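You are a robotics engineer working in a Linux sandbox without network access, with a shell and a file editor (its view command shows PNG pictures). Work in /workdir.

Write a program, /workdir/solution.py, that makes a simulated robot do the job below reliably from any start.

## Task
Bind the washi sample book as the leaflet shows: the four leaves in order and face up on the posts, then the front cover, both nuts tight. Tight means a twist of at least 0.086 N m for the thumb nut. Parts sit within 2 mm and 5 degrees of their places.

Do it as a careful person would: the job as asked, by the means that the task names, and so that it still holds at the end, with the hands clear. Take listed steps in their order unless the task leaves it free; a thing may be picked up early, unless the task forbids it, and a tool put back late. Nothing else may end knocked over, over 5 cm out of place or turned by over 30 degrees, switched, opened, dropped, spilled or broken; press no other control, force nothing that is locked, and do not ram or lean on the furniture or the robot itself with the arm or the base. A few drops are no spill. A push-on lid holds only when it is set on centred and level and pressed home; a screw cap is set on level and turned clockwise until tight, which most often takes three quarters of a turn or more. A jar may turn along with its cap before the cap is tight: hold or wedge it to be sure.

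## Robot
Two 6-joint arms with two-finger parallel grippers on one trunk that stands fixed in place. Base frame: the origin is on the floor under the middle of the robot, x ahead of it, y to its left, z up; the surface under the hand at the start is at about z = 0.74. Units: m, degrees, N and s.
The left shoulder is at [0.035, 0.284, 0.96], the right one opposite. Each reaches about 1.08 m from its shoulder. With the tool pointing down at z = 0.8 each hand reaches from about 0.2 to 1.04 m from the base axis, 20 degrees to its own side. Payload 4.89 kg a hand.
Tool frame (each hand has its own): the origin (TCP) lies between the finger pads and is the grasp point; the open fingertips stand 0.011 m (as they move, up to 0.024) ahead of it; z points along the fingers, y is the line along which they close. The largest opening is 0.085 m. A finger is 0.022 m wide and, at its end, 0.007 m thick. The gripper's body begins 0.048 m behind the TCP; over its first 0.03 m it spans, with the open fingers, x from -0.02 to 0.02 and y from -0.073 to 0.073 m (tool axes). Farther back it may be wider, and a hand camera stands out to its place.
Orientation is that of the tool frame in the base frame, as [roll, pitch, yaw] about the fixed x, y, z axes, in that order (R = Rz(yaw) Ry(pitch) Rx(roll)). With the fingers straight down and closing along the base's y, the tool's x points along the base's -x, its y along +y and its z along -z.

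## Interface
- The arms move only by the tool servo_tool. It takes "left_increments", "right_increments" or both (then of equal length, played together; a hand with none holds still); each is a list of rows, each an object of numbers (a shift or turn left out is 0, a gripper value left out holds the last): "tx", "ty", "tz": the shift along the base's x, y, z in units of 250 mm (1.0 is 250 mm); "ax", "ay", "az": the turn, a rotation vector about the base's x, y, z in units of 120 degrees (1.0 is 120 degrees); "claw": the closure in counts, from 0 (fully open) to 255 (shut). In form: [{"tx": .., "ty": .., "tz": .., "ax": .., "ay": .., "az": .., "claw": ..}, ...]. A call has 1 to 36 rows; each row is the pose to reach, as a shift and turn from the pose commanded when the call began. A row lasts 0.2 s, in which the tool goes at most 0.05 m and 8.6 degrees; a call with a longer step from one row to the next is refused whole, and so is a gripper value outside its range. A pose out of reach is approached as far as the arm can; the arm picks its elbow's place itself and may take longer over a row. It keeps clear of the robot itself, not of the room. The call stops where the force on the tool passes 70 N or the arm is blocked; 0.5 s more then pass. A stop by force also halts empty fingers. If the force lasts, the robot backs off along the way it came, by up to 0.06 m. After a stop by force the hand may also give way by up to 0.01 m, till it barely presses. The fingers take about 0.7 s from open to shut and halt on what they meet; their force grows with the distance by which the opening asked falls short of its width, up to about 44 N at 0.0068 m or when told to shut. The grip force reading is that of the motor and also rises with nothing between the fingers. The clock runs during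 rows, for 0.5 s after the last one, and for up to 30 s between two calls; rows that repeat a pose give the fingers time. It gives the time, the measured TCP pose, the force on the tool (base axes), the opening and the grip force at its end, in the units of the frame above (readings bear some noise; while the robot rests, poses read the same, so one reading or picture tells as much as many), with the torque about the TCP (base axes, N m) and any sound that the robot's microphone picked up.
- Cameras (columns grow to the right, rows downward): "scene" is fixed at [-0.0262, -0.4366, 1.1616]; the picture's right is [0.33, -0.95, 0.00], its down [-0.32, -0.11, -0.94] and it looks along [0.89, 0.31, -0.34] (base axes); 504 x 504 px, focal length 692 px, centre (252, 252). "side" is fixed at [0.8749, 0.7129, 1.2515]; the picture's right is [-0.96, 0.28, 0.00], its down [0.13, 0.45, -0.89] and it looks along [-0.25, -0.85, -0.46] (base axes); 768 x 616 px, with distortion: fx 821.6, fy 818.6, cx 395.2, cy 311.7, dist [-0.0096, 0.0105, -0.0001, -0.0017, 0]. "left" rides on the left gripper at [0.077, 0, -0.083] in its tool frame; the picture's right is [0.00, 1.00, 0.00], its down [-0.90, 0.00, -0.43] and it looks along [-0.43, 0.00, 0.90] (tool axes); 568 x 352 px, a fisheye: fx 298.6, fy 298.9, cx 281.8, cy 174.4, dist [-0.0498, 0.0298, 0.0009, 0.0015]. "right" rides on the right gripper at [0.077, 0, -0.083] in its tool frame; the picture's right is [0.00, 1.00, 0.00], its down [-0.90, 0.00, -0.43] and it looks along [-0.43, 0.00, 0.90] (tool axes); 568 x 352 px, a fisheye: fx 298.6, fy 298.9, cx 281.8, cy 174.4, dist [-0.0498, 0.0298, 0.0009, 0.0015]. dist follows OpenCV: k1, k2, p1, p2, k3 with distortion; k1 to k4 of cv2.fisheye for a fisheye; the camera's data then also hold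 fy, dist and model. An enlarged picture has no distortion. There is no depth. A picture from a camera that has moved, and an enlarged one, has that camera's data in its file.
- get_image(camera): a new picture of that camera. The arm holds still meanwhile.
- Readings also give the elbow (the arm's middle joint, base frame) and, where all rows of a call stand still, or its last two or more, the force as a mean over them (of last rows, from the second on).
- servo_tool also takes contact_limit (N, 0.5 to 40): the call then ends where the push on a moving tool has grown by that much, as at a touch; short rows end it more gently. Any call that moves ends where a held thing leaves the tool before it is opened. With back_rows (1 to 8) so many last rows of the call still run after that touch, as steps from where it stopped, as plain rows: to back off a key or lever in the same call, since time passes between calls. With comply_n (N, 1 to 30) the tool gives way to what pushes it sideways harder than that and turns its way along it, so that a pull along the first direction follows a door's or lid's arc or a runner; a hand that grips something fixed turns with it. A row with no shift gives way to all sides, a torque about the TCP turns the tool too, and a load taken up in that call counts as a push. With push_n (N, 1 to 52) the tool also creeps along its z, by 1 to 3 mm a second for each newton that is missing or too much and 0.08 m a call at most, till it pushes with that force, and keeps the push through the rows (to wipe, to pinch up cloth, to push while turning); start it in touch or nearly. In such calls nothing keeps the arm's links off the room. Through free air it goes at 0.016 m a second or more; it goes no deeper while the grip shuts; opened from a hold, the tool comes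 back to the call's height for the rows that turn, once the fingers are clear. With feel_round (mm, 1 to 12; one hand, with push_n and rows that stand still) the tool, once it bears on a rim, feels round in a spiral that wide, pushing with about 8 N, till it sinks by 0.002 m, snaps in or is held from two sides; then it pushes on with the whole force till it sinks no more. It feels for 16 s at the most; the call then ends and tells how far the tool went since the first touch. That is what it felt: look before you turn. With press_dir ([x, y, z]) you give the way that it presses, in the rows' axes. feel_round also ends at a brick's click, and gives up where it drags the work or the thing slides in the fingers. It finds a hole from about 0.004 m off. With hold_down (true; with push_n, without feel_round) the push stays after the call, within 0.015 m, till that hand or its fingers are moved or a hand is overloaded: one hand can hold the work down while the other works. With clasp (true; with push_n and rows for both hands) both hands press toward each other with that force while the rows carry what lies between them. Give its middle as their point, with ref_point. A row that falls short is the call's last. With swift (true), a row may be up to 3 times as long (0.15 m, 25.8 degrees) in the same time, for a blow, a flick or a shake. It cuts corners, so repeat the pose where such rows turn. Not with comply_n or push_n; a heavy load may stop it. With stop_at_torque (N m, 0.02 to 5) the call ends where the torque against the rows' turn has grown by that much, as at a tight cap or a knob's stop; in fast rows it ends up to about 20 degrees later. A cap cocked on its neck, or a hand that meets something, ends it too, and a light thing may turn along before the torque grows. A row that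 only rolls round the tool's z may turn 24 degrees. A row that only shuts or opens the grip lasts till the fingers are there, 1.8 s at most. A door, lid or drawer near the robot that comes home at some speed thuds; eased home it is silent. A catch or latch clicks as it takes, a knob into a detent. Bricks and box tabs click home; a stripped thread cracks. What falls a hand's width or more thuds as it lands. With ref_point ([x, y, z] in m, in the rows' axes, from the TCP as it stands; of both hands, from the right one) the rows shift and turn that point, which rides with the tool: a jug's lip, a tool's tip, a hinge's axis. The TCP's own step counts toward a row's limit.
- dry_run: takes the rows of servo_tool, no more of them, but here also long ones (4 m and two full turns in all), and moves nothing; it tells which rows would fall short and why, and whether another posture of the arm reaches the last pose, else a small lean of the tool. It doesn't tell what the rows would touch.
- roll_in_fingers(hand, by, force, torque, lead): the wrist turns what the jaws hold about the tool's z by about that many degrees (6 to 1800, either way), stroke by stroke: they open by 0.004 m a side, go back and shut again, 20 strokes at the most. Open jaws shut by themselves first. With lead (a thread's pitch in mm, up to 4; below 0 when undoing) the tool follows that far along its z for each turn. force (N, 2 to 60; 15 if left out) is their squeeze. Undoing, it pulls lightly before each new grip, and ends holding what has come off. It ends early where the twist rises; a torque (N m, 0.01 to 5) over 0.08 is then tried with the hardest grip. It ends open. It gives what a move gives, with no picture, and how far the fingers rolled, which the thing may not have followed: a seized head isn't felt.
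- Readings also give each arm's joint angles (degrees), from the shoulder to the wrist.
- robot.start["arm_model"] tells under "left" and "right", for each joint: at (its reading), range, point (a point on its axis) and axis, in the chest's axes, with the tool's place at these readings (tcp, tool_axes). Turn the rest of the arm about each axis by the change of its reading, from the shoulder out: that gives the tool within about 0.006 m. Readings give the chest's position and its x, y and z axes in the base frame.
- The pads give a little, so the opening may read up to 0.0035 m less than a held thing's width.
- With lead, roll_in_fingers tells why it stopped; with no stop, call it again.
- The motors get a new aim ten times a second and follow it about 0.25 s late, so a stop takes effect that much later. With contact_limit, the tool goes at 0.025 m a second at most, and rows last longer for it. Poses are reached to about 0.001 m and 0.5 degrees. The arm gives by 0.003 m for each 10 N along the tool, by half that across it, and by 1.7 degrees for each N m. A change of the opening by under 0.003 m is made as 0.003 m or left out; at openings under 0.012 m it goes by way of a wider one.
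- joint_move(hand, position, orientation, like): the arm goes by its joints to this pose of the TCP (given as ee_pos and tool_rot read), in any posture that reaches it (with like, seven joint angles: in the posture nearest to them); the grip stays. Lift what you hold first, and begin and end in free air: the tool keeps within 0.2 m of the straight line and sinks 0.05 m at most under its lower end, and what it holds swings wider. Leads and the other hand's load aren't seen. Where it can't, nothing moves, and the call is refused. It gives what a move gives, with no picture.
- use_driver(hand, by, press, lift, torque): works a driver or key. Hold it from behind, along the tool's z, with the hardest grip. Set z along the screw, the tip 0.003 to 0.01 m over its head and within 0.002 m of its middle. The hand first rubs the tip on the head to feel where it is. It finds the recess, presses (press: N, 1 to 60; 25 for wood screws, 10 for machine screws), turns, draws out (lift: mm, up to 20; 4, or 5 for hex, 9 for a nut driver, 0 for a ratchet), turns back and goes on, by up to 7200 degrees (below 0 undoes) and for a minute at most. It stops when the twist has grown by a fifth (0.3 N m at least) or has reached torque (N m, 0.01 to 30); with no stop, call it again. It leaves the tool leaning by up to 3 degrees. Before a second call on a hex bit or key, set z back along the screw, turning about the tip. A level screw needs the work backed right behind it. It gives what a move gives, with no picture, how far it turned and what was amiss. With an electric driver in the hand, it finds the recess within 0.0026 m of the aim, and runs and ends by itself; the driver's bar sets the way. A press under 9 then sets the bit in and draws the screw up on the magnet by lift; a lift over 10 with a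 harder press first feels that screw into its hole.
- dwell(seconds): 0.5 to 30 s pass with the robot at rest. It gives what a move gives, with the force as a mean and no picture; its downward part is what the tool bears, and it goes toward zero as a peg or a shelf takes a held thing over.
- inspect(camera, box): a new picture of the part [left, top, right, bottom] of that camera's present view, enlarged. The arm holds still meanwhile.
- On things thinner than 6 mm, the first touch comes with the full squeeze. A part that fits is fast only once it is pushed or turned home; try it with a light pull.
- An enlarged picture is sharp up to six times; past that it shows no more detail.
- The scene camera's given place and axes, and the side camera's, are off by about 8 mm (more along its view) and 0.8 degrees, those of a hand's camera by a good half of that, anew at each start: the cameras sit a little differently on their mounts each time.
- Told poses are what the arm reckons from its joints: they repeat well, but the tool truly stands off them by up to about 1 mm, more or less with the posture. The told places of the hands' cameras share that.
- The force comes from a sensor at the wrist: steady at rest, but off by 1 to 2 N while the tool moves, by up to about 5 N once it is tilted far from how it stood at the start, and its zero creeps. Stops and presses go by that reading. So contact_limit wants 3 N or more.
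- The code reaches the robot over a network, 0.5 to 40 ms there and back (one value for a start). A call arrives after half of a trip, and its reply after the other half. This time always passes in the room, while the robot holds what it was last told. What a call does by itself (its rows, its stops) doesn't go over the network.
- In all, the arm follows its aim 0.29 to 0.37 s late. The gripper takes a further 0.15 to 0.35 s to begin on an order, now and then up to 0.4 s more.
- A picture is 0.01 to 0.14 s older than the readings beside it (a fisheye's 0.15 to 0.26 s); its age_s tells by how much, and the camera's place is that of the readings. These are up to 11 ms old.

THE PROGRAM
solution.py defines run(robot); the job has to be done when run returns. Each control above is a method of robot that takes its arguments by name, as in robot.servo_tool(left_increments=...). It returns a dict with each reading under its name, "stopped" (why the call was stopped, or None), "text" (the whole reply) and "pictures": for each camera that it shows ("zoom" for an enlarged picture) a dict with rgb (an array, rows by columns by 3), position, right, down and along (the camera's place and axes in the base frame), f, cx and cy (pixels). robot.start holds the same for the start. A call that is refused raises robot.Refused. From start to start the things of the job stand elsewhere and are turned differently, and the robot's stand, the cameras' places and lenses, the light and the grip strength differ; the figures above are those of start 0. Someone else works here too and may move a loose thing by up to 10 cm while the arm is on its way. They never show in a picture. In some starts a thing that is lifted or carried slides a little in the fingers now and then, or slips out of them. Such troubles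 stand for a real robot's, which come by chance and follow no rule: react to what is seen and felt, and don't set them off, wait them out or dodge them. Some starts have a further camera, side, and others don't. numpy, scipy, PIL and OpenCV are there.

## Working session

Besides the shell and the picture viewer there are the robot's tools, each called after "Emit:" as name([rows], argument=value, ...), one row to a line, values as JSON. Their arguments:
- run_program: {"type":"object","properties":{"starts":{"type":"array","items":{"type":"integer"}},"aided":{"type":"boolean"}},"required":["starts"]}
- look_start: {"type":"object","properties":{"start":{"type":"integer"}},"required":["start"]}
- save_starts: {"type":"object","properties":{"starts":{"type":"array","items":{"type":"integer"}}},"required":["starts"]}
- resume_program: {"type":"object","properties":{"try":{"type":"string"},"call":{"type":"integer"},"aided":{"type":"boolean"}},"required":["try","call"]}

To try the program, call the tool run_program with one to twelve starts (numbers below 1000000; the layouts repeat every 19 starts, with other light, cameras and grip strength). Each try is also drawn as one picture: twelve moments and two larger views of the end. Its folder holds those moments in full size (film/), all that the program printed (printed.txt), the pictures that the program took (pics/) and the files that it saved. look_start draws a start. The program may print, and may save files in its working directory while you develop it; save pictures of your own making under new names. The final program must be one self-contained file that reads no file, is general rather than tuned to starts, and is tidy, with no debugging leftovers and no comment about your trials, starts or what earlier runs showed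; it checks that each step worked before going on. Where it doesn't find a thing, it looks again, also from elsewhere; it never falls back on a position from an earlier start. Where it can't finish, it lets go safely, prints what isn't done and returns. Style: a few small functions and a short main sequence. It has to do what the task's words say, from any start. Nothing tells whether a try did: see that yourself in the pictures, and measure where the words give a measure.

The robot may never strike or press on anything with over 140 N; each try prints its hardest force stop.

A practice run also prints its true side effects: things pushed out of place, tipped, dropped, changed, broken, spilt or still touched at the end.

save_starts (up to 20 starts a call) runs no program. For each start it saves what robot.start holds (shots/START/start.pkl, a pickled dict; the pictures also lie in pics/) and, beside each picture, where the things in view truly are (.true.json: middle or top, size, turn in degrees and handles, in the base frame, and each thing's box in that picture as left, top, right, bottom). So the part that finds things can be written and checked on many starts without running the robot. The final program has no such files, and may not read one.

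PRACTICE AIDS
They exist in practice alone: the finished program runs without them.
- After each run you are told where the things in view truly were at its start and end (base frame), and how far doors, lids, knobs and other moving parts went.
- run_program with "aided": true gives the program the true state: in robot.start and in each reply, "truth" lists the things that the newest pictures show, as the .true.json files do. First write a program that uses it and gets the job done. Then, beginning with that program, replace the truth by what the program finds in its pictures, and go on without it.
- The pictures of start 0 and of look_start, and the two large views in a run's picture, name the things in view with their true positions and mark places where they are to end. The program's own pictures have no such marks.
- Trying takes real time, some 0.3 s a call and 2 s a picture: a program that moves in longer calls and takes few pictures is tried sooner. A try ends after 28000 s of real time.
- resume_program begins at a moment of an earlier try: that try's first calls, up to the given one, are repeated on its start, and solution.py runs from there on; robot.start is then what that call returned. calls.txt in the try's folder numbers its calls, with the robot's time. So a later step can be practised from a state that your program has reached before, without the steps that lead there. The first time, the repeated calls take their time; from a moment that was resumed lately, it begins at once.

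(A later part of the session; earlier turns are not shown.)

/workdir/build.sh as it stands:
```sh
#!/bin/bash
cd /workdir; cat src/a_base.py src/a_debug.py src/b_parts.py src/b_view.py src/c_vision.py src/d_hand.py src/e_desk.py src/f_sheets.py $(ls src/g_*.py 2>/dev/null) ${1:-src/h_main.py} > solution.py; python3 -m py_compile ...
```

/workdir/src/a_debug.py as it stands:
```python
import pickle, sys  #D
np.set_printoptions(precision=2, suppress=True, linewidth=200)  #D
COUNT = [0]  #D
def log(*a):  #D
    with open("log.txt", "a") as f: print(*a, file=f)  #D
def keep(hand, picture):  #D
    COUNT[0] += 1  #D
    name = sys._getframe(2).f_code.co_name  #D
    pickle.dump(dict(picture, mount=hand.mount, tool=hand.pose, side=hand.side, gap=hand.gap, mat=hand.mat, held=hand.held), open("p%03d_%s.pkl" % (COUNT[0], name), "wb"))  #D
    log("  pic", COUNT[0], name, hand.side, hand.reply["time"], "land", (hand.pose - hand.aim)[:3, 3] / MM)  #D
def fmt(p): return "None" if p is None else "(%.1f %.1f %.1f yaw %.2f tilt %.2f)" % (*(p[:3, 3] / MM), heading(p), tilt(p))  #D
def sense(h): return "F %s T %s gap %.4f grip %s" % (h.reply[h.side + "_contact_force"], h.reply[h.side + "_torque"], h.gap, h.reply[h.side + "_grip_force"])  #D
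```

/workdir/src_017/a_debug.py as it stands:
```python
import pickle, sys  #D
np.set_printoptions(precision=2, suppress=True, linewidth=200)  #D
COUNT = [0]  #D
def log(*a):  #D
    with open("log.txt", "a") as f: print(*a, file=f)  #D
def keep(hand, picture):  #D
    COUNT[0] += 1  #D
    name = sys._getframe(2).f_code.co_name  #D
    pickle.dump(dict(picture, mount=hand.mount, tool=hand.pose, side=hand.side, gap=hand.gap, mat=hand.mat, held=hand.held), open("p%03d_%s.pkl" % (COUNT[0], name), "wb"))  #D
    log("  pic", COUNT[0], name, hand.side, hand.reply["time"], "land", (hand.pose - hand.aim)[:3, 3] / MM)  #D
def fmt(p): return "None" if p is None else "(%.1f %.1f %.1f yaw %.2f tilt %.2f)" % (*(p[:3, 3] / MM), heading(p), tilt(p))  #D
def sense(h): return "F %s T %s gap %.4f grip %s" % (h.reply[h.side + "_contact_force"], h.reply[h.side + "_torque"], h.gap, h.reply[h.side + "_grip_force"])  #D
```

```bash
cd /workdir && cat src/d_hand.py src/e_desk.py
```

```text
# ---------------------------------------------------------------- the hands

PARKS = {"left": (0.42, 0.40, 1.02), "right": (0.38, -0.40, 1.02)}
FIRST_JOINTS = {"left": (0.06, 0.42, 0.96), "right": (0.06, -0.42, 0.96)}
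FULL_REACH, FULL_TWIST = 0.808, 168
MAT_GUESS = 0.748
CARRY = 32 * MM
WIDE, PLAY, SQUEEZE = 85 * MM, 12 * MM, 3.5 * MM


def downward(at, yaw):
    """A tool pose with the fingers down and the camera toward yaw."""
    return frame(at, yaw, 0, 180)


def finger_length(gap):
    """How far the fingertips stand ahead of the TCP."""
    return np.interp(gap / MM, [8, 18, 32, 50, 65, 85], [24.2, 24.3, 23.6, 21.2, 18.0, 11.4]) * MM


def fingertips(gap):
    return np.array([[x * 11 * MM, y * gap / 2, finger_length(gap)] for x in (-1, 1) for y in (-1, 1)])


class Hand:
    """An arm with its gripper and camera. pose is where the tool is, aim where it was sent."""

    def __init__(self, robot, side):
        self.robot, self.side = robot, side
        self.read(robot.start)
        self.aim, self.asked = self.pose, WIDE
        picture = robot.start["pictures"][side]
        camera = frame(picture["position"])
        camera[:3, :3] = Rotation.from_matrix(np.c_[picture["right"], picture["down"], picture["along"]]).as_matrix()
        self.lens, self.mount = View(picture, camera), inverse(self.pose) @ camera
        self.mat, self.stop = MAT_GUESS, ""
        self.held = self.home = None

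    def read(self, reply):
        roll, pitch, yaw = reply[self.side + "_tool_rot"]
        self.pose = frame(reply[self.side + "_ee_pos"], yaw, pitch, roll)
        self.gap = reply[self.side + "_finger_gap"]
        self.reply = reply  #D

    def level(self, pose, height):
        """A pose laid level at a height over the mat, as this arm reckons it."""
        return frame((*pose[:2, 3], self.mat + height), heading(pose))

    def clearance(self, pose):
        """How high the fingertips are over the mat at a pose of the tool."""
        return apply(pose, fingertips(self.gap))[:, 2].min() - self.mat

    def posture(self, pose):
        """How far the arm stretches for a pose, its bearing, and the last joint's twist."""
        offset = 0.134 if self.side == "left" else -0.134
        wrist = pose[:3, 3] - 0.2419 * pose[:3, 2] - FIRST_JOINTS[self.side]
        bearing = np.arctan2(wrist[1], wrist[0]) + np.arcsin(offset / max(np.hypot(*wrist[:2]), 0.14))
        across = np.array([-np.sin(bearing), np.cos(bearing), 0])
        reach = np.linalg.norm(wrist - 0.1 * unit(np.cross(pose[:3, 2], across)) + offset * across)
        return reach, np.degrees(bearing), wrapped(heading(pose) - 180 - np.degrees(bearing))

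    def twisted(self, at, twist):
        """The downward pose at a point that gives the last joint this twist."""
        return downward(at, self.posture(downward(at, 0))[1] + 180 + twist)

    def strain(self, poses):
        """Grows toward the arm's limits, and is over 1 where a pose is beyond them."""
        postures = np.array([self.posture(pose) for pose in poses])
        return max(postures[:, 0].max() / FULL_REACH, 0.5 + 0.5 * abs(postures[:, 2]).max() / FULL_TWIST)

    def path(self, goal, pace):
        """Poses from the present aim to a goal, turning the way that keeps the last joint in its range."""
        turn = sum(self.posture(goal)[1:]) - sum(self.posture(self.aim)[1:])
        if abs(wrapped(turn)) < 4:
            turn = wrapped(turn)
        rest = Rotation.from_matrix(self.aim[:3, :3].T @ (frame(yaw=-turn) @ goal)[:3, :3]).as_rotvec()
        shift = goal[:3, 3] - self.aim[:3, 3]
        rows = max(np.linalg.norm(shift) / pace, (abs(turn) + np.degrees(np.linalg.norm(rest))) / 8.3)
        speeds = np.ones(1) if rows <= 1 else np.r_[1 / 3, 2 / 3, np.ones(int(rows)), 2 / 3, 1 / 3]
        poses = []
        for share in np.cumsum(speeds) / speeds.sum():
            poses.append(frame(yaw=share * turn) @ self.aim @ screw(np.r_[0, 0, 0, share * rest]))
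            poses[-1][:3, 3] = self.aim[:3, 3] + share * shift
        return poses

    def play(self, poses, gap=None, **options):
        """Goes through poses in one call; true if nothing stopped the hand."""
        rows = []
        for pose in poses:
            turn = Rotation.from_matrix(pose[:3, :3] @ self.aim[:3, :3].T).as_rotvec(degrees=True)
            values = np.r_[(pose[:3, 3] - self.aim[:3, 3]) / 0.25, turn / 120].tolist()
            rows.append(dict(zip(("tx", "ty", "tz", "ax", "ay", "az"), values)))
        if gap is not None:
            self.asked = gap
            rows[0]["claw"] = int(np.clip((85.2 - gap / MM) / 0.3345, 0, 255))
        reply = self.robot.servo_tool(**{self.side + "_increments": rows}, **options)
        self.read(reply)
        self.stop = reply["stopped"] or ""
        arrived = not self.stop and not any("out of reach" in key for key in reply)
        self.aim = poses[-1] if arrived else self.pose
        if not arrived: log("   STOP", self.side, reply["time"], self.stop[:110] or "SHORT", "off", (self.pose[:3, 3] - poses[-1][:3, 3]) / MM, sense(self))  #D
        return arrived

    def move(self, goal, gap=None, pace=45 * MM, rest=0, **options):
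        poses = self.path(goal, pace) + [goal] * rest
        return all(self.play(poses[k:k + 36], gap, **options) for k in range(0, len(poses), 36))

    def roll(self, degrees, step, lead=0.0, **options):
        """Turns clockwise about the tool's own axis, advancing by lead for each turn."""
        angles = np.linspace(0, degrees, int(abs(degrees) / step) + 2)[1:]
        return self.play([self.aim @ frame((0, 0, lead * angle / 360), angle) for angle in angles], **options)

    def rise(self, height, pace=45 * MM):
        """Goes straight up till the TCP is at least that high."""
        if self.aim[2, 3] < height:
            self.move(lifted(self.aim, height - self.aim[2, 3]), pace=pace)

    def lower(self, depth, pace=2 * MM):
        """Goes straight down; true if it met nothing on the way."""
        start = self.aim
        free = self.move(lifted(start, -depth), pace=pace, rest=1, contact_limit=3)
        if not free:
            self.aim = lifted(start, self.pose[2, 3] - start[2, 3])
        return free

    def set_gap(self, gap):
        self.play([self.aim] * 4, gap)

    def holding(self):
        return self.gap > self.asked + 1.5 * MM

    def take(self, place, width, home):
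        """Closes on a part that lies between the fingers and lifts it; false if they did not close on it."""
        self.set_gap(width - SQUEEZE)
        log("gripped", "nut" if width < 0.03 else "sheet", "%.1f" % ((self.gap - width) / MM), sense(self))  #D
        if abs(self.gap - width) > 1.8 * MM:
            self.set_gap(width + PLAY / 2)
            return False
        self.home, self.held = home, inverse(self.pose) @ place
        self.rise(self.aim[2, 3] + CARRY - self.clearance(self.pose), 10 * MM)
        return True

    def carry(self, goal):
        """Brings the held part to rest at a pose; true if it is still in the fingers."""
        if self.holding():
            self.move(goal @ inverse(self.held), pace=30 * MM, rest=2)
        return self.holding()

    def aim_load(self, goal):
        """Brings the held part to a pose and takes out the error with which the arm arrives."""
        self.carry(goal)
        for _ in range(3):
            error = (goal - self.pose @ self.held)[:3, 3]
            log("   aim", error / MM, "yaw %.2f" % wrapped(heading(goal) - heading(self.pose @ self.held)))  #D
            if np.linalg.norm(error[:2]) < 0.5 * MM:
                break
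            self.move(frame(error * [1, 1, 0]) @ self.aim, rest=1)

    def let_go(self):
        self.set_gap(min(self.gap + PLAY, WIDE))

    def put_back(self):
        """Sets down what the hand still holds where it belongs, and goes clear."""
        if self.holding():
            self.rise(self.aim[2, 3] + CARRY + 10 * MM - self.clearance(self.pose), 10 * MM)
            if self.carry(self.level(self.home, CARRY + 20 * MM)):
                self.lower((self.pose @ self.held)[2, 3] - self.home[2, 3], 3 * MM)
                self.let_go()
        self.rise(self.mat + 0.08)

    def park(self):
        if np.linalg.norm(self.aim[:3, 3] - PARKS[self.side]) > 0.02:
            self.rise(self.mat + 0.11)
            self.move(downward(PARKS[self.side], 180))

    def look(self, points=None):
        """A picture by the hand's camera, enlarged round the points if some are given."""
        if points is None:
            picture = self.robot.get_image(camera=self.side)["pictures"][self.side]
        else:
            pixels = self.lens.project(points, self.pose @ self.mount)
            size = np.array(self.lens.rgb.shape[1::-1])
            low = np.clip(pixels.min(0) - 14, 0, size - 40)
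            box = np.r_[low, np.clip(pixels.max(0) + 14, low + 40, size)].astype(int).tolist()
            picture = self.robot.inspect(camera=self.side, box=box)["pictures"]["zoom"]
        keep(self, picture)  #D
        return View(picture, self.pose @ self.mount)


# ---------------------------------------------------------------- finding things

SURVEYS = [("left", (0.70, 0.12, 1.02), 135), ("right", (0.52, -0.08, 1.02), 135),
           ("left", (0.62, 0.02, 1.04), 200), ("right", (0.46, -0.20, 1.04), 180),
           ("left", (0.72, 0.20, 1.00), 100), ("right", (0.50, 0.00, 1.02), 240)]
TIPPINGS = [(0, 0), (0, -16), (0, 16), (-8, 0), (8, 0)]
ATTEMPTS = 8


class Unfinished(Exception):
    pass


class Desk:
    """The hands, and what is known of the things before them. book is the back cover's pose."""

    def __init__(self, robot):
        self.hands = {side: Hand(robot, side) for side in ("left", "right")}
        self.views, self.surveys = [], 0
        self.book, self.bound = None, [BACK]

    def height(self):
        """How high the top of the stack is over the mat."""
        return sum(part.thickness for part in self.bound)

    def travel(self, hand, goal, gap=WIDE):
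        """Brings an empty hand to rest at a pose over the work, with the other one out of its way."""
        self.hands["left" if hand.side == "right" else "right"].park()
        hand.rise(min(goal[2, 3], hand.mat + 0.06))
        hand.move(goal, gap, rest=2)

    def survey(self):
        side, at, yaw = SURVEYS[self.surveys % len(SURVEYS)]
        self.surveys += 1
        hand = self.hands[side]
        self.travel(hand, downward(at, yaw))
        self.views.insert(0, (hand.look(), hand.mat))

    def sightings(self, part):
        """Rough poses of a part: from the wide pictures at hand, then from new ones taken elsewhere."""
        for view, mat in self.views[:2]:
            yield from spot(view, mat, part)
        for _ in SURVEYS:
            self.survey()
            yield from spot(*self.views[0], part)


def spot(view, mat, part):
    """The places on the mat where a wide picture shows a part."""
    middle = view.pose[:2, 3] + 0.15 * unit(view.pose[:2, 2])
    poses = search(view, part, frame((*middle, mat + (3 if part is BACK else 11) * MM)), 0.42)
    log("spot", part.name, [(fmt(p), round(float(resemblance(view, part, p)), 2), bool(recognised(view, part, p))) for p in poses])  #D
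    surroundings = (part.points + 12 * MM * part.normals)[part.side < 4]
    return [pose for pose in poses if recognised(view, part, pose)
            and cluttered(view, apply(pose, surroundings)).mean() < 0.8][:3 if part is NUT else 1]


def post_contrast(view, part, pose):
    """How much the place of each post stands out from a sheet's plain colour."""
    shafts = HOLES[:, None] + np.outer(np.arange(2, 8), [0, 0, MM])
    plain = np.median(view.colours(view.project(apply(pose, part.plain))), axis=0)
    return np.mean(1 - likeness(view.colours(view.project(apply(pose, shafts))), plain), axis=1)


def measure(view, part, guess, heights, tippings=(None,)):
    """A sheet's exact pose near a guess, or None. Its top is at about one of the heights, and it is tipped about
    as one of the tippings (pitch and roll) says; for None it is taken to be level."""
    starts = [pose for height in heights for pose in search(view, part, frame((*guess[:2, 3], height)), 25 * MM, 1)]
    starts.sort(key=lambda pose: -resemblance(view, part, pose))
    best, best_share = None, 0
    for tipping, start in itertools.product(tippings, starts):
        pose, shares = fit(view, part, start @ frame((0, 0, 0), 0, *tipping or (0, 0)), lean=FREE if tipping else LEVEL)
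        log("  measure", part.name, fmt(pose), shares, "like %.2f" % resemblance(view, part, pose), recognised(view, part, pose))  #D
        if outlined(shares) and shares.mean() > best_share and recognised(view, part, pose):
            best, best_share = pose, shares.mean()
        if best_share > 0.75:
            break
    if part is BACK and best is not None:
        return max([best, best @ frame((0, -8 * MM, 0), 180)], key=lambda pose: post_contrast(view, part, pose).sum())
    return best


def see_book(desk, hand, view, guess):
    """Takes the book's pose from its top sheet and the tips of its posts; false if it is not near the guess."""
    top = measure(view, desk.bound[-1], guess, [hand.mat + desk.height()])
    if top is None or abs(top[2, 3] - hand.mat - desk.height()) > 3 * MM:
        return False
    length = BACK.thickness + POST_HEIGHT - desk.height()
    tips = apply(levelled(top), HOLES + [0, 0, length])
    for tip in tips:
        found, margin = find_post(view, tip, length)
        log("  post", (found - tip) / MM, "margin %.2f" % margin)  #D
        if margin > 1.5 and np.linalg.norm(found - tip) < 1.5 * MM:
            tip[:] = found
    spine = frame(tips.mean(0), np.degrees(np.arctan2(*(tips[1] - tips[0])[1::-1])))
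    log("  book", fmt(desk.book), "->", fmt(spine @ frame(-HOLES.mean(0) - [0, 0, POST_HEIGHT])))  #D
    desk.book = spine @ frame(-HOLES.mean(0) - [0, 0, POST_HEIGHT])
    return True


def book_viewpoint(hand, book):
    """A tool pose from which the camera sees the whole book, clear of the fingers."""
    above = hand.level(book, 64 * MM)
    poses = [above @ downward((0, 0, 0), yaw) @ frame((-45 * MM, 0, 0)) for yaw in (-90, 90)]
    return min(poses, key=lambda pose: hand.strain([pose]))


def check_book(desk, guess):
    """Looks at the book with an empty hand; true if it is near the guess."""
    hand = min(desk.hands.values(), key=lambda hand: hand.strain([book_viewpoint(hand, guess)]))
    desk.travel(hand, book_viewpoint(hand, guess))
    return see_book(desk, hand, hand.look(apply(hand.level(guess, desk.height()), 1.3 * BACK.points)), guess)


def recover(desk):
    """After a mishap: empties the hands, forgets the old wide pictures and finds the book again."""
    log("RECOVER")  #D
    for hand in desk.hands.values():
        hand.put_back()
    desk.views = []
    if not check_book(desk, desk.book):
        desk.survey()
        for guess in spot(*desk.views[0], desk.bound[-1]):
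            if distance(guess, desk.book) < 0.15:
                check_book(desk, guess)


def calibrate(desk, hand, guess):
    """Finds how the camera sits on a hand, and how high the mat is, by looking at the back cover from three sides
    and touching it. Gives the cover's pose, or None."""
    seen, back = [], hand.level(guess, BACK.thickness)
    for twist in (-80, 0, 80):
        above = hand.twisted(apply(hand.level(back, 63 * MM), (0, -4 * MM, 0)), twist)
        desk.travel(hand, above @ frame((-20 * MM, -35 * MM, 0)) if twist else above)
        view = hand.look(apply(back, 1.2 * BACK.points))
        back = measure(view, BACK, back, back[2, 3] + np.array([0, -12, 12]) * MM, [(0, 0)])
        if back is None:
            return None
        seen.append(Edges(view, BACK, back, 0.5 * MM))
        if not twist:
            hand.set_gap(NUT.width)
            if hand.lower(60 * MM, 3 * MM):
                return None
            height = hand.pose[2, 3] - finger_length(NUT.width)
    start = frame((*back[:2, 3], height), heading(back))

    def errors(x):
        return np.concatenate([edges.errors(start @ screw(x[6:]), edges.view.pose @ screw(x[:6])) for edges in seen])

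    x = np.zeros(12)
    for scale in (20, 5, 1, 0.5):
        x = solve(errors, x, [0.01] * 6 + [0.03, 0.03, 1e-7, 0.002, 0.002, 0.2], scale)
    log("calib", hand.side, x[:3] / MM, np.degrees(x[3:6]), fmt(start @ screw(x[6:])), np.percentile(abs(errors(x)), [50, 80, 95]))  #D
    if np.percentile(abs(errors(x)), 80) > 1.5:
        return None
    hand.mount, hand.mat = hand.mount @ screw(x[:6]), height - BACK.thickness
    return levelled(start @ screw(x[6:]))


def prepare(desk):
    for hand in desk.hands.values():
        backs = (calibrate(desk, hand, guess) for guess in desk.sightings(BACK))
        desk.book = next((back for back in backs if back is not None), None)
        if desk.book is None:
            raise Unfinished("the back cover was not found")
    desk.views = []
```

```bash
cd /workdir && cat src/f_sheets.py src/g_nuts.py src/h_main.py; cat e2.py slippy.py xr.py st.sh sl.sh dev.py
```

```text
# ---------------------------------------------------------------- putting sheets on the posts

BITE = 5 * MM
PUSH = 35 * MM


def grid(xs, ys):
    return np.array([(x, y, 0) for x in xs for y in ys]) * MM


def sheet_grip(part, flip, lean, along):
    """The tool's pose in a sheet's frame: across its width, with the fingertips just below it."""
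    tool = downward((0, 0, 0), flip) @ frame(pitch=lean)
    tips = apply(tool, fingertips(part.width))
    return frame((along * MM - tips[:, 0].mean(), 0, -BITE - tips[:, 2].min())) @ tool


def beside(desk, hand, grip):
    """Where to hold a sheet so that the camera shows it and the book together."""
    camera = grip @ hand.mount
    in_focus = camera[0, 3] - (camera[2, 3] + CARRY) * camera[0, 2] / camera[2, 2] + 8 * MM * np.sign(grip[0, 0])
    return hand.level(desk.book, CARRY + BITE) @ frame((-in_focus, -78 * MM, 0))


def obstruction(desk, hand, view, place, along):
    """0 where the fingers have room to go down on both sides of a sheet, and more the less room they have."""
    footprint = apply(place, grid(range(along - 12, along + 13, 4), [-36, -33, -30, -27, 27, 30, 33, 36]))
    to_posts = np.linalg.norm(footprint[:, None, :2] - apply(desk.book, HOLES)[:, :2], axis=-1)
    shallow = footprint[:, 2].min() < hand.mat + BITE + 1 * MM
    return 0.1 * shallow + cluttered(view, footprint).mean() + (to_posts.min() < 6 * MM)


def plan_grip(desk, part, place, hands, view=None):
    """The hand and the grip that serve best both where a sheet lies and over the book.
    Where the fingers cannot go down past the sheet, the tool leans: their corners still bite its edges."""
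    def cost(hand, flip, lean, along):
        grip = sheet_grip(part, flip, lean, along)
        stations = [hand.level(place, 0), hand.level(place, 60 * MM), desk.book, beside(desk, hand, grip)]
        strain = hand.strain([pose @ grip for pose in stations])
        upright = crowding[along] > 0.03 and abs(lean) < 18
        return (1000 * max(strain - 1, 0) + strain + abs(lean) / (20 if lean < 0 else 40) + abs(along) / 100
                + 5 * crowding[along] + 3 * upright)

    spots = [along for along in range(-39, 40, 13) if part.tab is None or abs(along - part.tab) > 29]
    crowding = {along: obstruction(desk, hands[0], view, place, along) if view else 0 for along in spots}
    choices = [(hand, flip, lean, along) for hand in hands for flip in (0, 180) for lean in range(-30, 31, 6) for along in spots]
    hand, *grip = min(choices, key=lambda choice: cost(*choice))
    log("plan" if view else "preplan", part.name, hand.side, *grip, "%.2f" % cost(hand, *grip), np.array(list(crowding.values())))  #D
    return hand, sheet_grip(part, *grip)


def find_sheet(desk, part):
    """Brings a hand over a sheet; gives the hand, its picture and the sheet's pose."""
    for guess in desk.sightings(part):
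        hand, grip = plan_grip(desk, part, guess, list(desk.hands.values()))
        desk.travel(hand, hand.level(guess, 57 * MM) @ grip)
        view = hand.look(apply(guess, 1.4 * part.points))
        place = measure(view, part, guess, hand.mat + np.array([16, 9, 2]) * MM, TIPPINGS)
        if place is not None:
            return hand, view, levelled(place) if tilt(place) < 1.5 else place
    raise Unfinished(f"the {part.name} was not found")


def pick_sheet(desk, hand, part, view, place, home):
    """Takes a sheet by its long edges; false if it lies so that the fingers do not get it."""
    on_rest = abs(apply(place, HOLES) - apply(home, HOLES)).max() < 6 * MM and place[2, 3] > hand.mat + 12 * MM
    roll = np.arcsin(place[2, 1])
    width = part.width * np.cos(roll) + part.thickness * abs(np.sin(roll))
    low_edge = lifted(place @ frame(roll=-np.degrees(roll)), -part.width / 2 * abs(np.sin(roll)))
    tool = low_edge @ plan_grip(desk, part, low_edge, [hand], None if on_rest else view)[1]
    depth = CARRY - hand.clearance(tool)
    hand.move(lifted(tool, depth), width + (PLAY if on_rest else 7 * MM), rest=2)
    hand.lower(depth, 4 * MM)
    return hand.take(place, width, home)


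def push_sheet(desk, hand, view, place):
    """Pushes a sheet that the fingers did not get, downhill or toward bare mat, by an edge that they can reach."""
    def cost(side):
        room = grid(range(-80, 81, 8), range(-42, 43, 6)) - PUSH * unit(side)
        room = room[np.any(abs(room[:, :2]) > [72 * MM, 27 * MM], axis=1)]
        return cluttered(view, apply(place, room)).sum() / 300 - 2 * place[2, :3] @ unit(side)

    for side in sorted([*grid([-70, 70], [0]), *grid([0], [-30, 25])], key=cost):
        way = -unit(place[:3, :3] @ side * [1, 1, 0])
        start = apply(place, side) - 16 * MM * way + [0, 0, finger_length(0) - 2.5 * MM]
        tool = min((downward(start, heading(place) + yaw) for yaw in range(0, 360, 90)), key=lambda pose: hand.strain([pose]))
        depth = CARRY - start[2] + finger_length(0) + hand.mat
        desk.travel(hand, lifted(tool, depth), 0)
        hand.lower(depth, 3 * MM)
        log("PUSH", side / MM, "%.1f" % ((hand.pose[2, 3] - start[2]) / MM))  #D
        if hand.pose[2, 3] < start[2] + 1.5 * MM:
            hand.move(frame((PUSH + 5 * MM) * way) @ hand.aim, pace=5 * MM, contact_limit=6)
            return


def thread_sheet(desk, hand, part):
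    """Lowers the held sheet over the posts and lets it go there; false if that did not work."""
    for _ in range(4):
        askew = abs(hand.held[1, 2]) > np.sin(np.radians(7))
        if askew or not hand.carry(beside(desk, hand, inverse(hand.held))):
            return False
        sheet = hand.pose @ hand.held
        view = hand.look(np.r_[apply(sheet, part.points), apply(hand.level(desk.book, desk.height()), BACK.points)])
        sheet = measure(view, part, sheet, [sheet[2, 3]], TIPPINGS)
        if sheet is None or not see_book(desk, hand, view, desk.book):
            return False
        log("held", fmt(hand.held), "->", fmt(inverse(hand.pose) @ sheet))  #D
        hand.held = inverse(hand.pose) @ sheet
        if not hand.carry(lifted(desk.book, POST_HEIGHT + part.thickness + 10 * MM)):
            return False
        hand.aim_load(lifted(desk.book, POST_HEIGHT + part.thickness + 2.5 * MM))
        hand.lower(hand.clearance(hand.pose) - desk.height() - 1 * MM)
        below_tips = desk.book[2, 3] + POST_HEIGHT - (hand.pose @ hand.held)[2, 3] + part.thickness
        log("lowered", "%.1f" % (below_tips / MM), sense(hand))  #D
        if hand.holding() and below_tips > 2.5 * MM:
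            hand.let_go()
            return True
        hand.rise(hand.aim[2, 3] + 12 * MM, 5 * MM)
    return False


def lies_on_stack(desk, hand, part, pose):
    if pose is None:
        return False
    error = inverse(hand.level(desk.book, desk.height() + part.thickness)) @ pose
    log("on stack?", fmt(error))  #D
    return np.linalg.norm(error[:2, 3]) < 5 * MM and abs(error[2, 3]) < 2 * MM and tilt(error) < 2 and abs(heading(error)) < 5


def see_bound(desk, hand, part):
    """Backs off from a sheet that was let go, and looks whether it has dropped into its place."""
    hand.move(lifted(hand.aim, 35 * MM), pace=15 * MM, rest=2)
    expected = hand.level(desk.book, desk.height() + part.thickness)
    view = hand.look(apply(expected, 1.1 * part.points))
    return lies_on_stack(desk, hand, part, measure(view, part, expected, [expected[2, 3]]))


def bind(desk, part):
    home = None
    for _ in range(ATTEMPTS):
        hand, view, place = find_sheet(desk, part)
        home = place if home is None else home
        if lies_on_stack(desk, hand, part, place):
            break
        if not pick_sheet(desk, hand, part, view, place, home):
            push_sheet(desk, hand, view, place)
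        elif thread_sheet(desk, hand, part) and see_bound(desk, hand, part):
            break
        recover(desk)
    else:
        raise Unfinished(f"the {part.name} could not be put on the posts")
    desk.bound.append(part)


# ---------------------------------------------------------------- screwing on the nuts

NUT_BITE = 6.5 * MM
PITCH = 0.8 * MM
TIGHT = 0.125


def post_tip(desk, hole):
    return apply(desk.book, hole + [0, 0, POST_HEIGHT])


def over_nut(nut):
    """Where the TCP is when the fingers hold a nut by its upper part."""
    return nut[:3, 3] + [0, 0, finger_length(NUT.width) - NUT_BITE]


def see_nut(view, guess):
    """A nut's pose close to a guess, or None."""
    nut, shares = find_nut(view, guess)
    log("  nut", fmt(guess), "->", fmt(nut), shares)  #D
    return nut if shares.min() > 0.6 else None


def look_at_nut(hand, guess):
    return see_nut(hand.look(apply(guess, 1.3 * NUT.points)), guess)


def pick_nut(desk, hole, twist):
    """Takes a loose nut; gives the hand that holds it, or None."""
    for guess in desk.sightings(NUT):
        if min(np.linalg.norm(guess[:2, 3] - post_tip(desk, other)[:2]) for other in HOLES) < 20 * MM:
            continue
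        hand = min(desk.hands.values(), key=lambda hand: hand.strain(
            [hand.twisted(at, 0) for at in (guess[:3, 3], post_tip(desk, hole))] + [book_viewpoint(hand, desk.book)]))
        guess = hand.level(guess, NUT.thickness)
        desk.travel(hand, hand.twisted(over_nut(guess) + [0, 0, 35 * MM], twist), 50 * MM)
        view = hand.look(apply(guess, 3 * NUT.points))
        nut = next((see_nut(view, pose) for pose in search(view, NUT, guess, 20 * MM, 1)), None)
        if nut is None:
            continue
        nut = levelled(nut)
        hand.move(hand.twisted(over_nut(nut) + [0, 0, 15 * MM], twist), NUT.width + PLAY, rest=1)
        hand.lower(15 * MM, 5 * MM)
        return hand if hand.take(frame(nut[:3, 3], heading(hand.aim)), NUT.width, frame(nut[:3, 3], heading(hand.aim))) else None
    raise Unfinished("a nut was not found")


def set_nut(desk, hand, hole):
    """Sets the held nut on a post and lets it go; gives its pose there, or None."""
    viewpoint = book_viewpoint(hand, desk.book)
    if not hand.carry(viewpoint @ hand.held):
        return None
    if not see_book(desk, hand, hand.look(apply(hand.level(desk.book, desk.height()), 1.3 * BACK.points)), desk.book):
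        return None
    tip, length = post_tip(desk, hole), BACK.thickness + POST_HEIGHT - desk.height()
    for _ in range(4):
        if not hand.carry(frame(tip, heading(viewpoint)) @ frame((-16 * MM, 0, NUT.thickness + 6 * MM))):
            return None
        view = hand.look(np.r_[apply(hand.pose @ hand.held, NUT.points), tip + NUT.points])
        nut, (found, margin) = see_nut(view, hand.pose @ hand.held), find_post(view, tip, length)
        log("  post", (found - tip) / MM, "margin %.2f" % margin)  #D
        if nut is None or margin < 1.4:
            return None
        tip = found
        hand.held = inverse(hand.pose) @ nut @ frame(yaw=heading(viewpoint) - heading(nut))
        log("held", fmt(hand.held))  #D
        hand.aim_load(frame(tip + [0, 0, NUT.thickness + 2.5 * MM], heading(viewpoint)))
        hand.lower(8 * MM, 1.5 * MM)
        nut = hand.pose @ hand.held
        sunk = tip[2] + NUT.thickness - nut[2, 3]
        log("set", "sunk %.2f" % (sunk / MM), (nut[:2, 3] - tip[:2]) / MM, sense(hand))  #D
        if hand.holding() and sunk > 1.2 * MM:
            hand.let_go()
            return nut
        hand.rise(hand.aim[2, 3] + 6 * MM)
    return None


def stroke(hand, nut, gap, press, degrees, step, torque):
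    """Turns a nut once by the wrist. The press keeps the book from turning along. True if the torque was reached."""
    hand.move(downward(over_nut(nut), heading(hand.aim)), rest=1)
    hand.set_gap(gap)
    hand.play([lifted(hand.aim, -press)] * 2)
    log("  pressed", fmt(hand.pose), sense(hand))  #D
    start = heading(hand.pose)  #D
    hand.roll(degrees, step, PITCH, stop_at_torque=torque)
    reached = "torque" in hand.stop
    log("  turned %.0f" % ((start - heading(hand.pose)) % 360), reached, fmt(hand.pose), sense(hand))  #D
    hand.play([hand.pose] * 4, NUT.width + PLAY)
    return reached


def screw_down(desk, hand, nut):
    """Runs a nut down its post and tightens it; true once it is seen to be seated and has twice borne the torque."""
    seat = hand.mat + desk.height() + NUT.thickness
    seated, proofs, misses = False, 0, 0
    for _ in range(24):
        hand.move(downward(over_nut(nut), heading(hand.aim)))
        hand.roll(hand.posture(hand.aim)[2] - 155, 23)
        hand.move(hand.aim, rest=1)
        nut = look_at_nut(hand, levelled(nut))
        if nut is None or tilt(nut) > 12:
            return False
        log("nut over seat %.2f" % ((nut[2, 3] - seat) / MM), "seated", seated, "proofs", proofs)  #D
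        if nut[2, 3] > seat + 1.5 * MM:
            seated, proofs = False, 0
        if proofs == 2:
            return True
        if not seated:
            seated = stroke(hand, nut, NUT.width - SQUEEZE, 4.5 * MM, 305, 8.5, 0.06)
        elif stroke(hand, nut, 0, 7 * MM, 45, 3, TIGHT if misses < 4 else 0.85 * TIGHT):
            proofs += 1
        else:
            misses += 1
    return False


def fasten(desk, hole):
    for attempt in range(ATTEMPTS):
        hand = pick_nut(desk, hole, (0, 70, -70)[attempt % 3])
        nut = set_nut(desk, hand, hole) if hand else None
        if nut is not None and screw_down(desk, hand, nut):
            desk.views = []
            return
        recover(desk)
    raise Unfinished("a nut could not be screwed tight")


def run(robot):
    desk = Desk(robot)
    try:
        prepare(desk)
        for part in LEAFLET_ORDER:
            bind(desk, part)
        for hole in HOLES:
            fasten(desk, hole)
        print("The book is bound and both nuts are tight.")
    except (Unfinished, robot.Refused) as trouble:
        print("Not finished:", trouble)
    for hand in desk.hands.values():
        hand.put_back()
        hand.park()
SEED=0
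exec(open('/workdir/slippy.py').read())
ATTEMPTS=12
def run(robot):
    desk = Desk(Slippy(robot,0.6,['pick_sheet'],55))
    try:
        prepare(desk)
        for part in LEAFLET_ORDER:
            bind(desk, part)
        print("done")
    except (Unfinished, robot.Refused) as trouble:
        print("Not finished:", trouble); log('! ',trouble)
    for hand in desk.hands.values():
        hand.put_back()
        hand.park()
class Slippy:
    """Practice only: opens the fingers at a random moment of a carry."""
    def __init__(self, robot, chance, names, span=70):
        self.robot, self.chance, self.names, self.span = robot, chance, names, span
        self.rng = np.random.default_rng(int(abs(robot.start["left_ee_pos"][0]) * 1e4) + SEED)
        self.left, self.claw = None, {}
    def __getattr__(self, name): return getattr(self.robot, name)
    def servo_tool(self, **kw):
        key = next(k for k in kw if k.endswith("_increments")); rows = kw[key]
        stack, f = [], sys._getframe()
        while f: stack.append(f.f_code.co_name); f = f.f_back
        if "claw" in rows[0]:
            self.claw[key] = rows[0]["claw"]; self.left = None
            if "take" in stack and any(n in stack for n in self.names) and self.rng.random() < self.chance: self.left = int(self.rng.integers(6, self.span))
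        elif self.left is not None and "put_back" not in stack:
            if self.left < len(rows) and "contact_limit" not in kw:
                k = self.left; self.left = None
                rows = [dict(r) for r in rows[:k + 3]]; rows[k]["claw"] = max(self.claw[key] - 40, 0)
                self.robot.servo_tool(**{key: rows})
                reply = dict(self.robot.servo_tool(**{key: [dict(claw=self.claw[key])] * 3}))
                reply["stopped"] = "DROP the held thing left the tool"
                return reply
            self.left = max(self.left - len(rows), 0) if "contact_limit" not in kw else None
        return self.robot.servo_tool(**kw)
def resumed(robot, run, book=None, bound=0):
    import glob
    for s in ('left','right'):
        robot.start.setdefault("pictures",{})[s]=robot.get_image(camera=s)["pictures"][s]
    desk=Desk(robot)
    for f in sorted(glob.glob(f'/workdir/runs/{run}/p*.pkl')):
        if 'calibrate' in f: continue
        d=pickle.load(open(f,'rb')); h=desk.hands[d['side']]; h.mount,h.mat=d['mount'],d['mat']
    import re
    txt=open(f'/workdir/runs/{run}/log.txt').read()
    for s,h in desk.hands.items():
        m=re.search(r'calib %s \[(.*?)\] \[(.*?)\] \((\S+) (\S+) (\S+) yaw (\S+)'%s,txt)
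        first=pickle.load(open([f for f in sorted(glob.glob(f'/workdir/runs/{run}/p*calibrate.pkl')) if pickle.load(open(f,'rb'))['side']==s][0],'rb'))
        h.mount=first['mount']@screw(np.r_[np.array(m[1].split(),float)*MM,np.radians(np.array(m[2].split(),float))]); h.mat=float(m[5])*MM-3*MM
        desk.book=frame(np.array([m[3],m[4],m[5]],float)*MM,float(m[6]))
    if book is not None: desk.book=book
    desk.bound=[BACK,*LEAFLET_ORDER[:bound]]
    return desk
def st(h,tag): log(tag,h.reply['time'],fmt(h.pose),sense(h))
#!/bin/bash
# one-line-per-event summary
for d in "$@"; do echo "== $d"; python3 - $d <<'P'
import sys,re
L=open(f'/workdir/runs/{sys.argv[1]}/log.txt').read().split('\n')
o=[]
for l in L:
    if l.startswith('calib'): o.append('cal%s(%s)'%(l[6],l.split('[')[-1].split()[1] if l.split('[')[-1].split() else ''))
    elif l.startswith('plan'): w=l.split(); o.append('| %s %s%s/%s@%s'%(w[1],w[3][0],w[4],w[5],w[6]))
    elif l.startswith('held') and '->' in l:
        a,b=[[float(x) for x in re.findall(r'-?\d+\.\d+',p)] for p in l.split('->')]
        if abs(a[4]-b[4])>1.5 or max(abs(a[i]-b[i]) for i in range(3))>1.5: o.append('slide(%.0f,%.0f,%.0fdeg)'%(b[0]-a[0],b[2]-a[2],b[4]-a[4]))
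    elif l.startswith('held'):
        a=[float(x) for x in re.findall(r'-?\d+\.\d+',l)]; o.append('h(%.1f,%.1f,%.1f,%.0f)'%(a[0],a[1],a[2],a[4]))
    elif l.startswith('lowered'): o.append('low'+l.split()[1])
    elif l.startswith('gripped nut') and abs(float(l.split()[2]))<=1.8: o.append('| nut')
    elif l.startswith('set sunk'): o.append('sunk'+l.split()[2])
    elif l.startswith('  turned'): w=l.split(); o.append('.' if w[2]=='False' and int(w[1])>290 else w[1]+w[2][0])
    elif l.startswith('nut over') and l.endswith('proofs 2'): o.append('seat'+l.split()[3])
    elif 'held thing left' in l: o.append('SLIP@'+l.split()[2])
    elif 'SHORT' in l: o.append('SHORT@'+l.split()[2])
    elif 'STOP' in l and 'as much as was asked' not in l and 'torque grew' not in l: o.append('STOP@'+l.split()[2])
    elif l.startswith('RECOVER'): o.append('R')
    elif l.startswith('PUSH'): o.append('PUSH'+''.join(l.split()[1:]))
    elif l.startswith('gripped') and abs(float(l.split()[2]))>1.8: o.append('MISS')
    elif l.startswith('!'): o.append(l)
print(' '.join(o).replace('. .','..').replace('. .','..'))
P
done
#!/bin/bash
# short log
grep -v '^spot\|  posts\|  pressed\|  pic' runs/$1/log.txt | sed 's/stopped in row/row/; s/the force on the tool changed.*off \[/touch off [/; s/ tilt 0.00//g; s/ hand)//' | cut -c1-${2:-170}
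import pickle,time,glob,os,sys
for f in ('a_base','b_parts','b_view','c_vision'): exec(open(f'/workdir/src/{f}.py').read())
np.set_printoptions(precision=2,suppress=True,linewidth=200)
PARTS={'back':BACK,'blue':BLUE,'green':GREEN,'yellow':YELLOW,'pink':PINK,'front':FRONT,'thumb':NUT}
def load(s,n,run='005',seat=np.eye(4)):
    d=pickle.load(open(f'/workdir/runs/{run}_start{s}/{n}.pkl','rb')); return d,View(d,seat)
def tpose(t):
    k=t['name'].split()[0]
    z={'back':.751}.get(k,t['foot_top_z'][1])
    return frame([*t['centre'][:2],z],t['yaw'])@frame((0,0.004*(k not in('front','thumb')),0))
def overlay(v,P,pose,img=None,col=(255,0,0)):
    img=np.ascontiguousarray(v.picture['rgb']).copy() if img is None else img
    for p in v.project(apply(pose,P.points)):
        if np.all(abs(p)<5000): cv2.circle(img,tuple(np.round(p*16).astype(int).tolist()),14,col,-1,cv2.LINE_AA,4)
    return img
def show(ims,cols=4,sc=0.7,out='v/m.png'):
    ims=[cv2.resize(np.asarray(i,np.uint8),None,fx=sc,fy=sc,interpolation=cv2.INTER_AREA) for i in ims]
    H=max(i.shape[0] for i in ims);W=max(i.shape[1] for i in ims)
    M=np.zeros((H*((len(ims)+cols-1)//cols),W*cols,3),np.uint8)
    for k,i in enumerate(ims): M[k//cols*H:k//cols*H+i.shape[0],k%cols*W:k%cols*W+i.shape[1]]=i
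    cv2.imwrite(out,M[...,::-1])
def L(f):
    d=pickle.load(open(sorted(glob.glob(f'/workdir/runs/{f}*.pkl'))[0],'rb')); return d,View(d,d['tool']@d['mount'])
def fmt(p): return "(%.1f %.1f %.1f yaw %.2f tilt %.2f)" % (*(p[:3, 3] / MM), heading(p), tilt(p))
def crop(v,tip,found=None,half=7*MM,step=0.06*MM,r=1.5*MM):
    i=np.clip(v.plan(frame(tip),half,step),0,255).astype(np.uint8)
    if found is not None:
        c=(found-tip)[:2]/step+len(i)//2
        cv2.circle(i,tuple(np.round(c*16).astype(int).tolist()),int(r/step*16),(255,0,0),1,cv2.LINE_AA,4)
    return i
```

```bash
cd /workdir && ./build.sh e2.py
```

```text
1007 solution.py
```

Emit:
run_program(starts=[2,16,7,9])

```text
start 2: the program ran to its end; ended at 408 s after 186 calls; force stops 0; side effects: none; picture: runs/024_start2/film.png
truly, at the start (base frame, m): back cover middle [0.646, 0.006, 0.758], turned -7.0 degrees; blue sample leaf middle [0.814, 0.126, 0.763], turned -133.0 degrees; green sample leaf middle [0.57, -0.238, 0.763], turned -138.0 degrees; yellow sample leaf middle [0.878, 0.063, 0.763], turned -137.0 degrees; pink sample leaf middle [0.75, 0.19, 0.763], turned -132.0 degrees; front cover middle [0.509, -0.177, 0.763], turned -133.0 degrees; thumb nut middle [0.478, -0.065, 0.753], turned 26.0 degrees; thumb nut middle [0.448, -0.105, 0.753], turned 162.0 degrees; long leaf rest middle [0.817, 0.124, 0.755], turned -135.0 degrees; short leaf rest middle [0.541, -0.209, 0.755], turned -135.0 degrees; black work mat middle [0.636, 0.0, 0.744], turned -135.0 degrees; sample book leaflet middle [0.841, -0.241, 0.873], turned -138.0 degrees
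truly, at the end (base frame, m): back cover middle [0.646, 0.006, 0.758], turned -7.0 degrees; blue sample leaf middle [0.647, 0.006, 0.752], turned -8.0 degrees; green sample leaf middle [0.646, 0.006, 0.754], turned -8.0 degrees; yellow sample leaf middle [0.646, 0.006, 0.756], turned -7.0 degrees; pink sample leaf middle [0.646, 0.006, 0.758], turned -7.0 degrees; front cover middle [0.646, 0.01, 0.76], turned -8.0 degrees; thumb nut middle [0.478, -0.065, 0.753], turned 26.0 degrees; thumb nut middle [0.448, -0.105, 0.753], turned 162.0 degrees; short leaf rest middle [0.541, -0.209, 0.755], turned -135.0 degrees
done

start 16: the program ran to its end; ended at 588 s after 251 calls; force stops 0; side effects: none; picture: runs/024_start16/film.png
truly, at the start (base frame, m): back cover middle [0.665, -0.064, 0.758], turned 57.0 degrees; blue sample leaf middle [0.814, 0.056, 0.763], turned -133.0 degrees; green sample leaf middle [0.57, -0.308, 0.763], turned -138.0 degrees; yellow sample leaf middle [0.878, -0.008, 0.763], turned -137.0 degrees; pink sample leaf middle [0.75, 0.119, 0.763], turned -132.0 degrees; front cover middle [0.509, -0.248, 0.763], turned -133.0 degrees; thumb nut middle [0.477, -0.152, 0.753], turned -135.0 degrees; thumb nut middle [0.442, -0.166, 0.753], turned -90.0 degrees; long leaf rest middle [0.817, 0.053, 0.755], turned -135.0 degrees; black work mat middle [0.636, -0.071, 0.744], turned -135.0 degrees; short leaf rest middle [0.541, -0.279, 0.755], turned -135.0 degrees; sample book leaflet middle [0.912, -0.257, 0.873], turned -144.0 degrees
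truly, at the end (base frame, m): back cover middle [0.665, -0.064, 0.758], turned 57.0 degrees; blue sample leaf middle [0.665, -0.063, 0.752], turned 57.0 degrees; green sample leaf middle [0.665, -0.065, 0.754], turned 58.0 degrees; yellow sample leaf middle [0.665, -0.064, 0.756], turned 58.0 degrees; pink sample leaf middle [0.665, -0.065, 0.758], turned 57.0 degrees; front cover middle [0.661, -0.063, 0.76], turned 57.0 degrees; thumb nut middle [0.477, -0.152, 0.753], turned -135.0 degrees; thumb nut middle [0.442, -0.166, 0.753], turned -90.0 degrees; short leaf rest middle [0.541, -0.278, 0.755], turned -135.0 degrees
done

start 7: the program ran to its end; ended at 857 s after 384 calls; force stops 0; side effects: none; picture: runs/024_start7/film.png
truly, at the start (base frame, m): back cover middle [0.711, 0.125, 0.758], turned 145.0 degrees; blue sample leaf middle [0.849, 0.232, 0.763], turned -133.0 degrees; green sample leaf middle [0.605, -0.132, 0.763], turned -138.0 degrees; yellow sample leaf middle [0.913, 0.169, 0.763], turned -137.0 degrees; pink sample leaf middle [0.786, 0.296, 0.763], turned -132.0 degrees; front cover middle [0.544, -0.071, 0.763], turned -133.0 degrees; thumb nut middle [0.513, 0.025, 0.753], turned -135.0 degrees; thumb nut middle [0.45, -0.028, 0.753], turned 45.0 degrees; short leaf rest middle [0.576, -0.103, 0.755], turned -135.0 degrees; sample book leaflet middle [0.829, -0.174, 0.873], turned -139.0 degrees; black work mat middle [0.672, 0.106, 0.744], turned -135.0 degrees; long leaf rest middle [0.852, 0.23, 0.755], turned -135.0 degrees
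truly, at the end (base frame, m): back cover middle [0.706, 0.119, 0.758], turned 140.0 degrees; blue sample leaf middle [0.705, 0.118, 0.752], turned 140.0 degrees; green sample leaf middle [0.705, 0.118, 0.754], turned 140.0 degrees; yellow sample leaf middle [0.705, 0.119, 0.756], turned 140.0 degrees; pink sample leaf middle [0.706, 0.119, 0.758], turned 140.0 degrees; front cover middle [0.703, 0.116, 0.76], turned 140.0 degrees; thumb nut middle [0.513, 0.025, 0.753], turned -135.0 degrees; thumb nut middle [0.45, -0.028, 0.753], turned 45.0 degrees; short leaf rest middle [0.576, -0.103, 0.755], turned -135.0 degrees
done

start 9: the program ran to its end; ended at 283 s after 132 calls; force stops 0; side effects: none; picture: runs/024_start9/film.png
truly, at the start (base frame, m): back cover middle [0.639, -0.011, 0.758], turned -134.0 degrees; blue sample leaf middle [0.803, 0.129, 0.763], turned -132.0 degrees; green sample leaf middle [0.565, -0.239, 0.763], turned -137.0 degrees; yellow sample leaf middle [0.868, 0.067, 0.763], turned -136.0 degrees; pink sample leaf middle [0.738, 0.192, 0.763], turned -131.0 degrees; front cover middle [0.503, -0.179, 0.763], turned -132.0 degrees; thumb nut middle [0.47, -0.084, 0.753], turned -134.0 degrees; thumb nut middle [0.425, -0.131, 0.753], turned -134.0 degrees; short leaf rest middle [0.536, -0.211, 0.755], turned -134.0 degrees; black work mat middle [0.628, 0.0, 0.744], turned -134.0 degrees; sample book leaflet middle [0.9, -0.188, 0.873], turned -129.0 degrees; long leaf rest middle [0.806, 0.127, 0.755], turned -134.0 degrees
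truly, at the end (base frame, m): back cover middle [0.639, -0.011, 0.758], turned -134.0 degrees; blue sample leaf middle [0.64, -0.011, 0.752], turned -134.0 degrees; green sample leaf middle [0.639, -0.011, 0.754], turned -134.0 degrees; yellow sample leaf middle [0.64, -0.011, 0.756], turned -134.0 degrees; pink sample leaf middle [0.639, -0.012, 0.758], turned -134.0 degrees; front cover middle [0.642, -0.014, 0.76], turned -134.0 degrees; thumb nut middle [0.47, -0.084, 0.753], turned -134.0 degrees; thumb nut middle [0.425, -0.131, 0.753], turned -134.0 degrees; short leaf rest middle [0.536, -0.211, 0.755], turned -134.0 degrees
done
```

```bash
cd /workdir && ./st.sh 024_start2 024_start16 024_start7 024_start9
```

```text
== 024_start2
call(0.33) calr(0.14) SLIP@81.5 R | blue r180/18@13 SLIP@120.2 low13.0 R low12.2 SLIP@221.3 R | yellow l180/18@39 low11.0 SLIP@293.2 R | pink l180/18@39 slide(-1,2,1deg) low10.4 SLIP@359.0 R | front r180/18@13 low2.9
== 024_start16
call(0.19) calr(0.26) SLIP@79.6 R | blue l180/0@0 SLIP@116.1 R | blue l180/0@0 low14.2 low12.1 low10.3 SLIP@290.2 R | pink l180/18@13 low1.7 slide(-0,1,4deg) low9.2 SLIP@377.6 R | front r180/18@26 R SLIP@407.9 | front r0/18@-39 SLIP@456.6 R | front r180/0@-26 R SLIP@545.4 R | front r180/18@0 low10.0
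== 024_start7
call(0.15) calr(0.17) SLIP@82.3 R | blue l0/0@-39 SLIP@117.1 R | blue l0/18@0 MISS PUSH[0.25.0.]-0.2 R | blue l0/18@0 MISS PUSH[0.25.0.]3.3 PUSH[-70.0.0.]0.3 R | blue l0/18@0 MISS PUSH[0.25.0.]3.2 PUSH[-70.0.0.]-0.0 R | blue l0/18@13 SLIP@278.8 R | blue l0/0@-13 low-0.6 low13.6 slide(0,1,2deg) low12.7 SLIP@386.9 R | yellow l180/18@13 SLIP@433.9 R | yellow l0/0@13 SLIP@470.9 R | yellow l0/18@39 MISS PUSH[0.25.0.]0.6 R | yellow l0/18@13 MISS PUSH[0.25.0.]0.3 R | yellow l0/18@13 MISS PUSH[0.25.0.]4.2 PUSH[70.0.0.]0.3 R | yellow l0/18@39 MISS PUSH[70.0.0.]0.0 R | yellow l180/18@13 MISS PUSH[-70.0.0.]0.0 R | yellow l0/18@13 MISS PUSH[70.0.0.]0.2 R | yellow l180/18@13 low13.2 low7.5 low7.7
== 024_start9
call(0.2) calr(0.14) low12.8 SLIP@114.7 R | green r0/18@-13 low15.5 low9.7 SLIP@218.9 R low7.4
```

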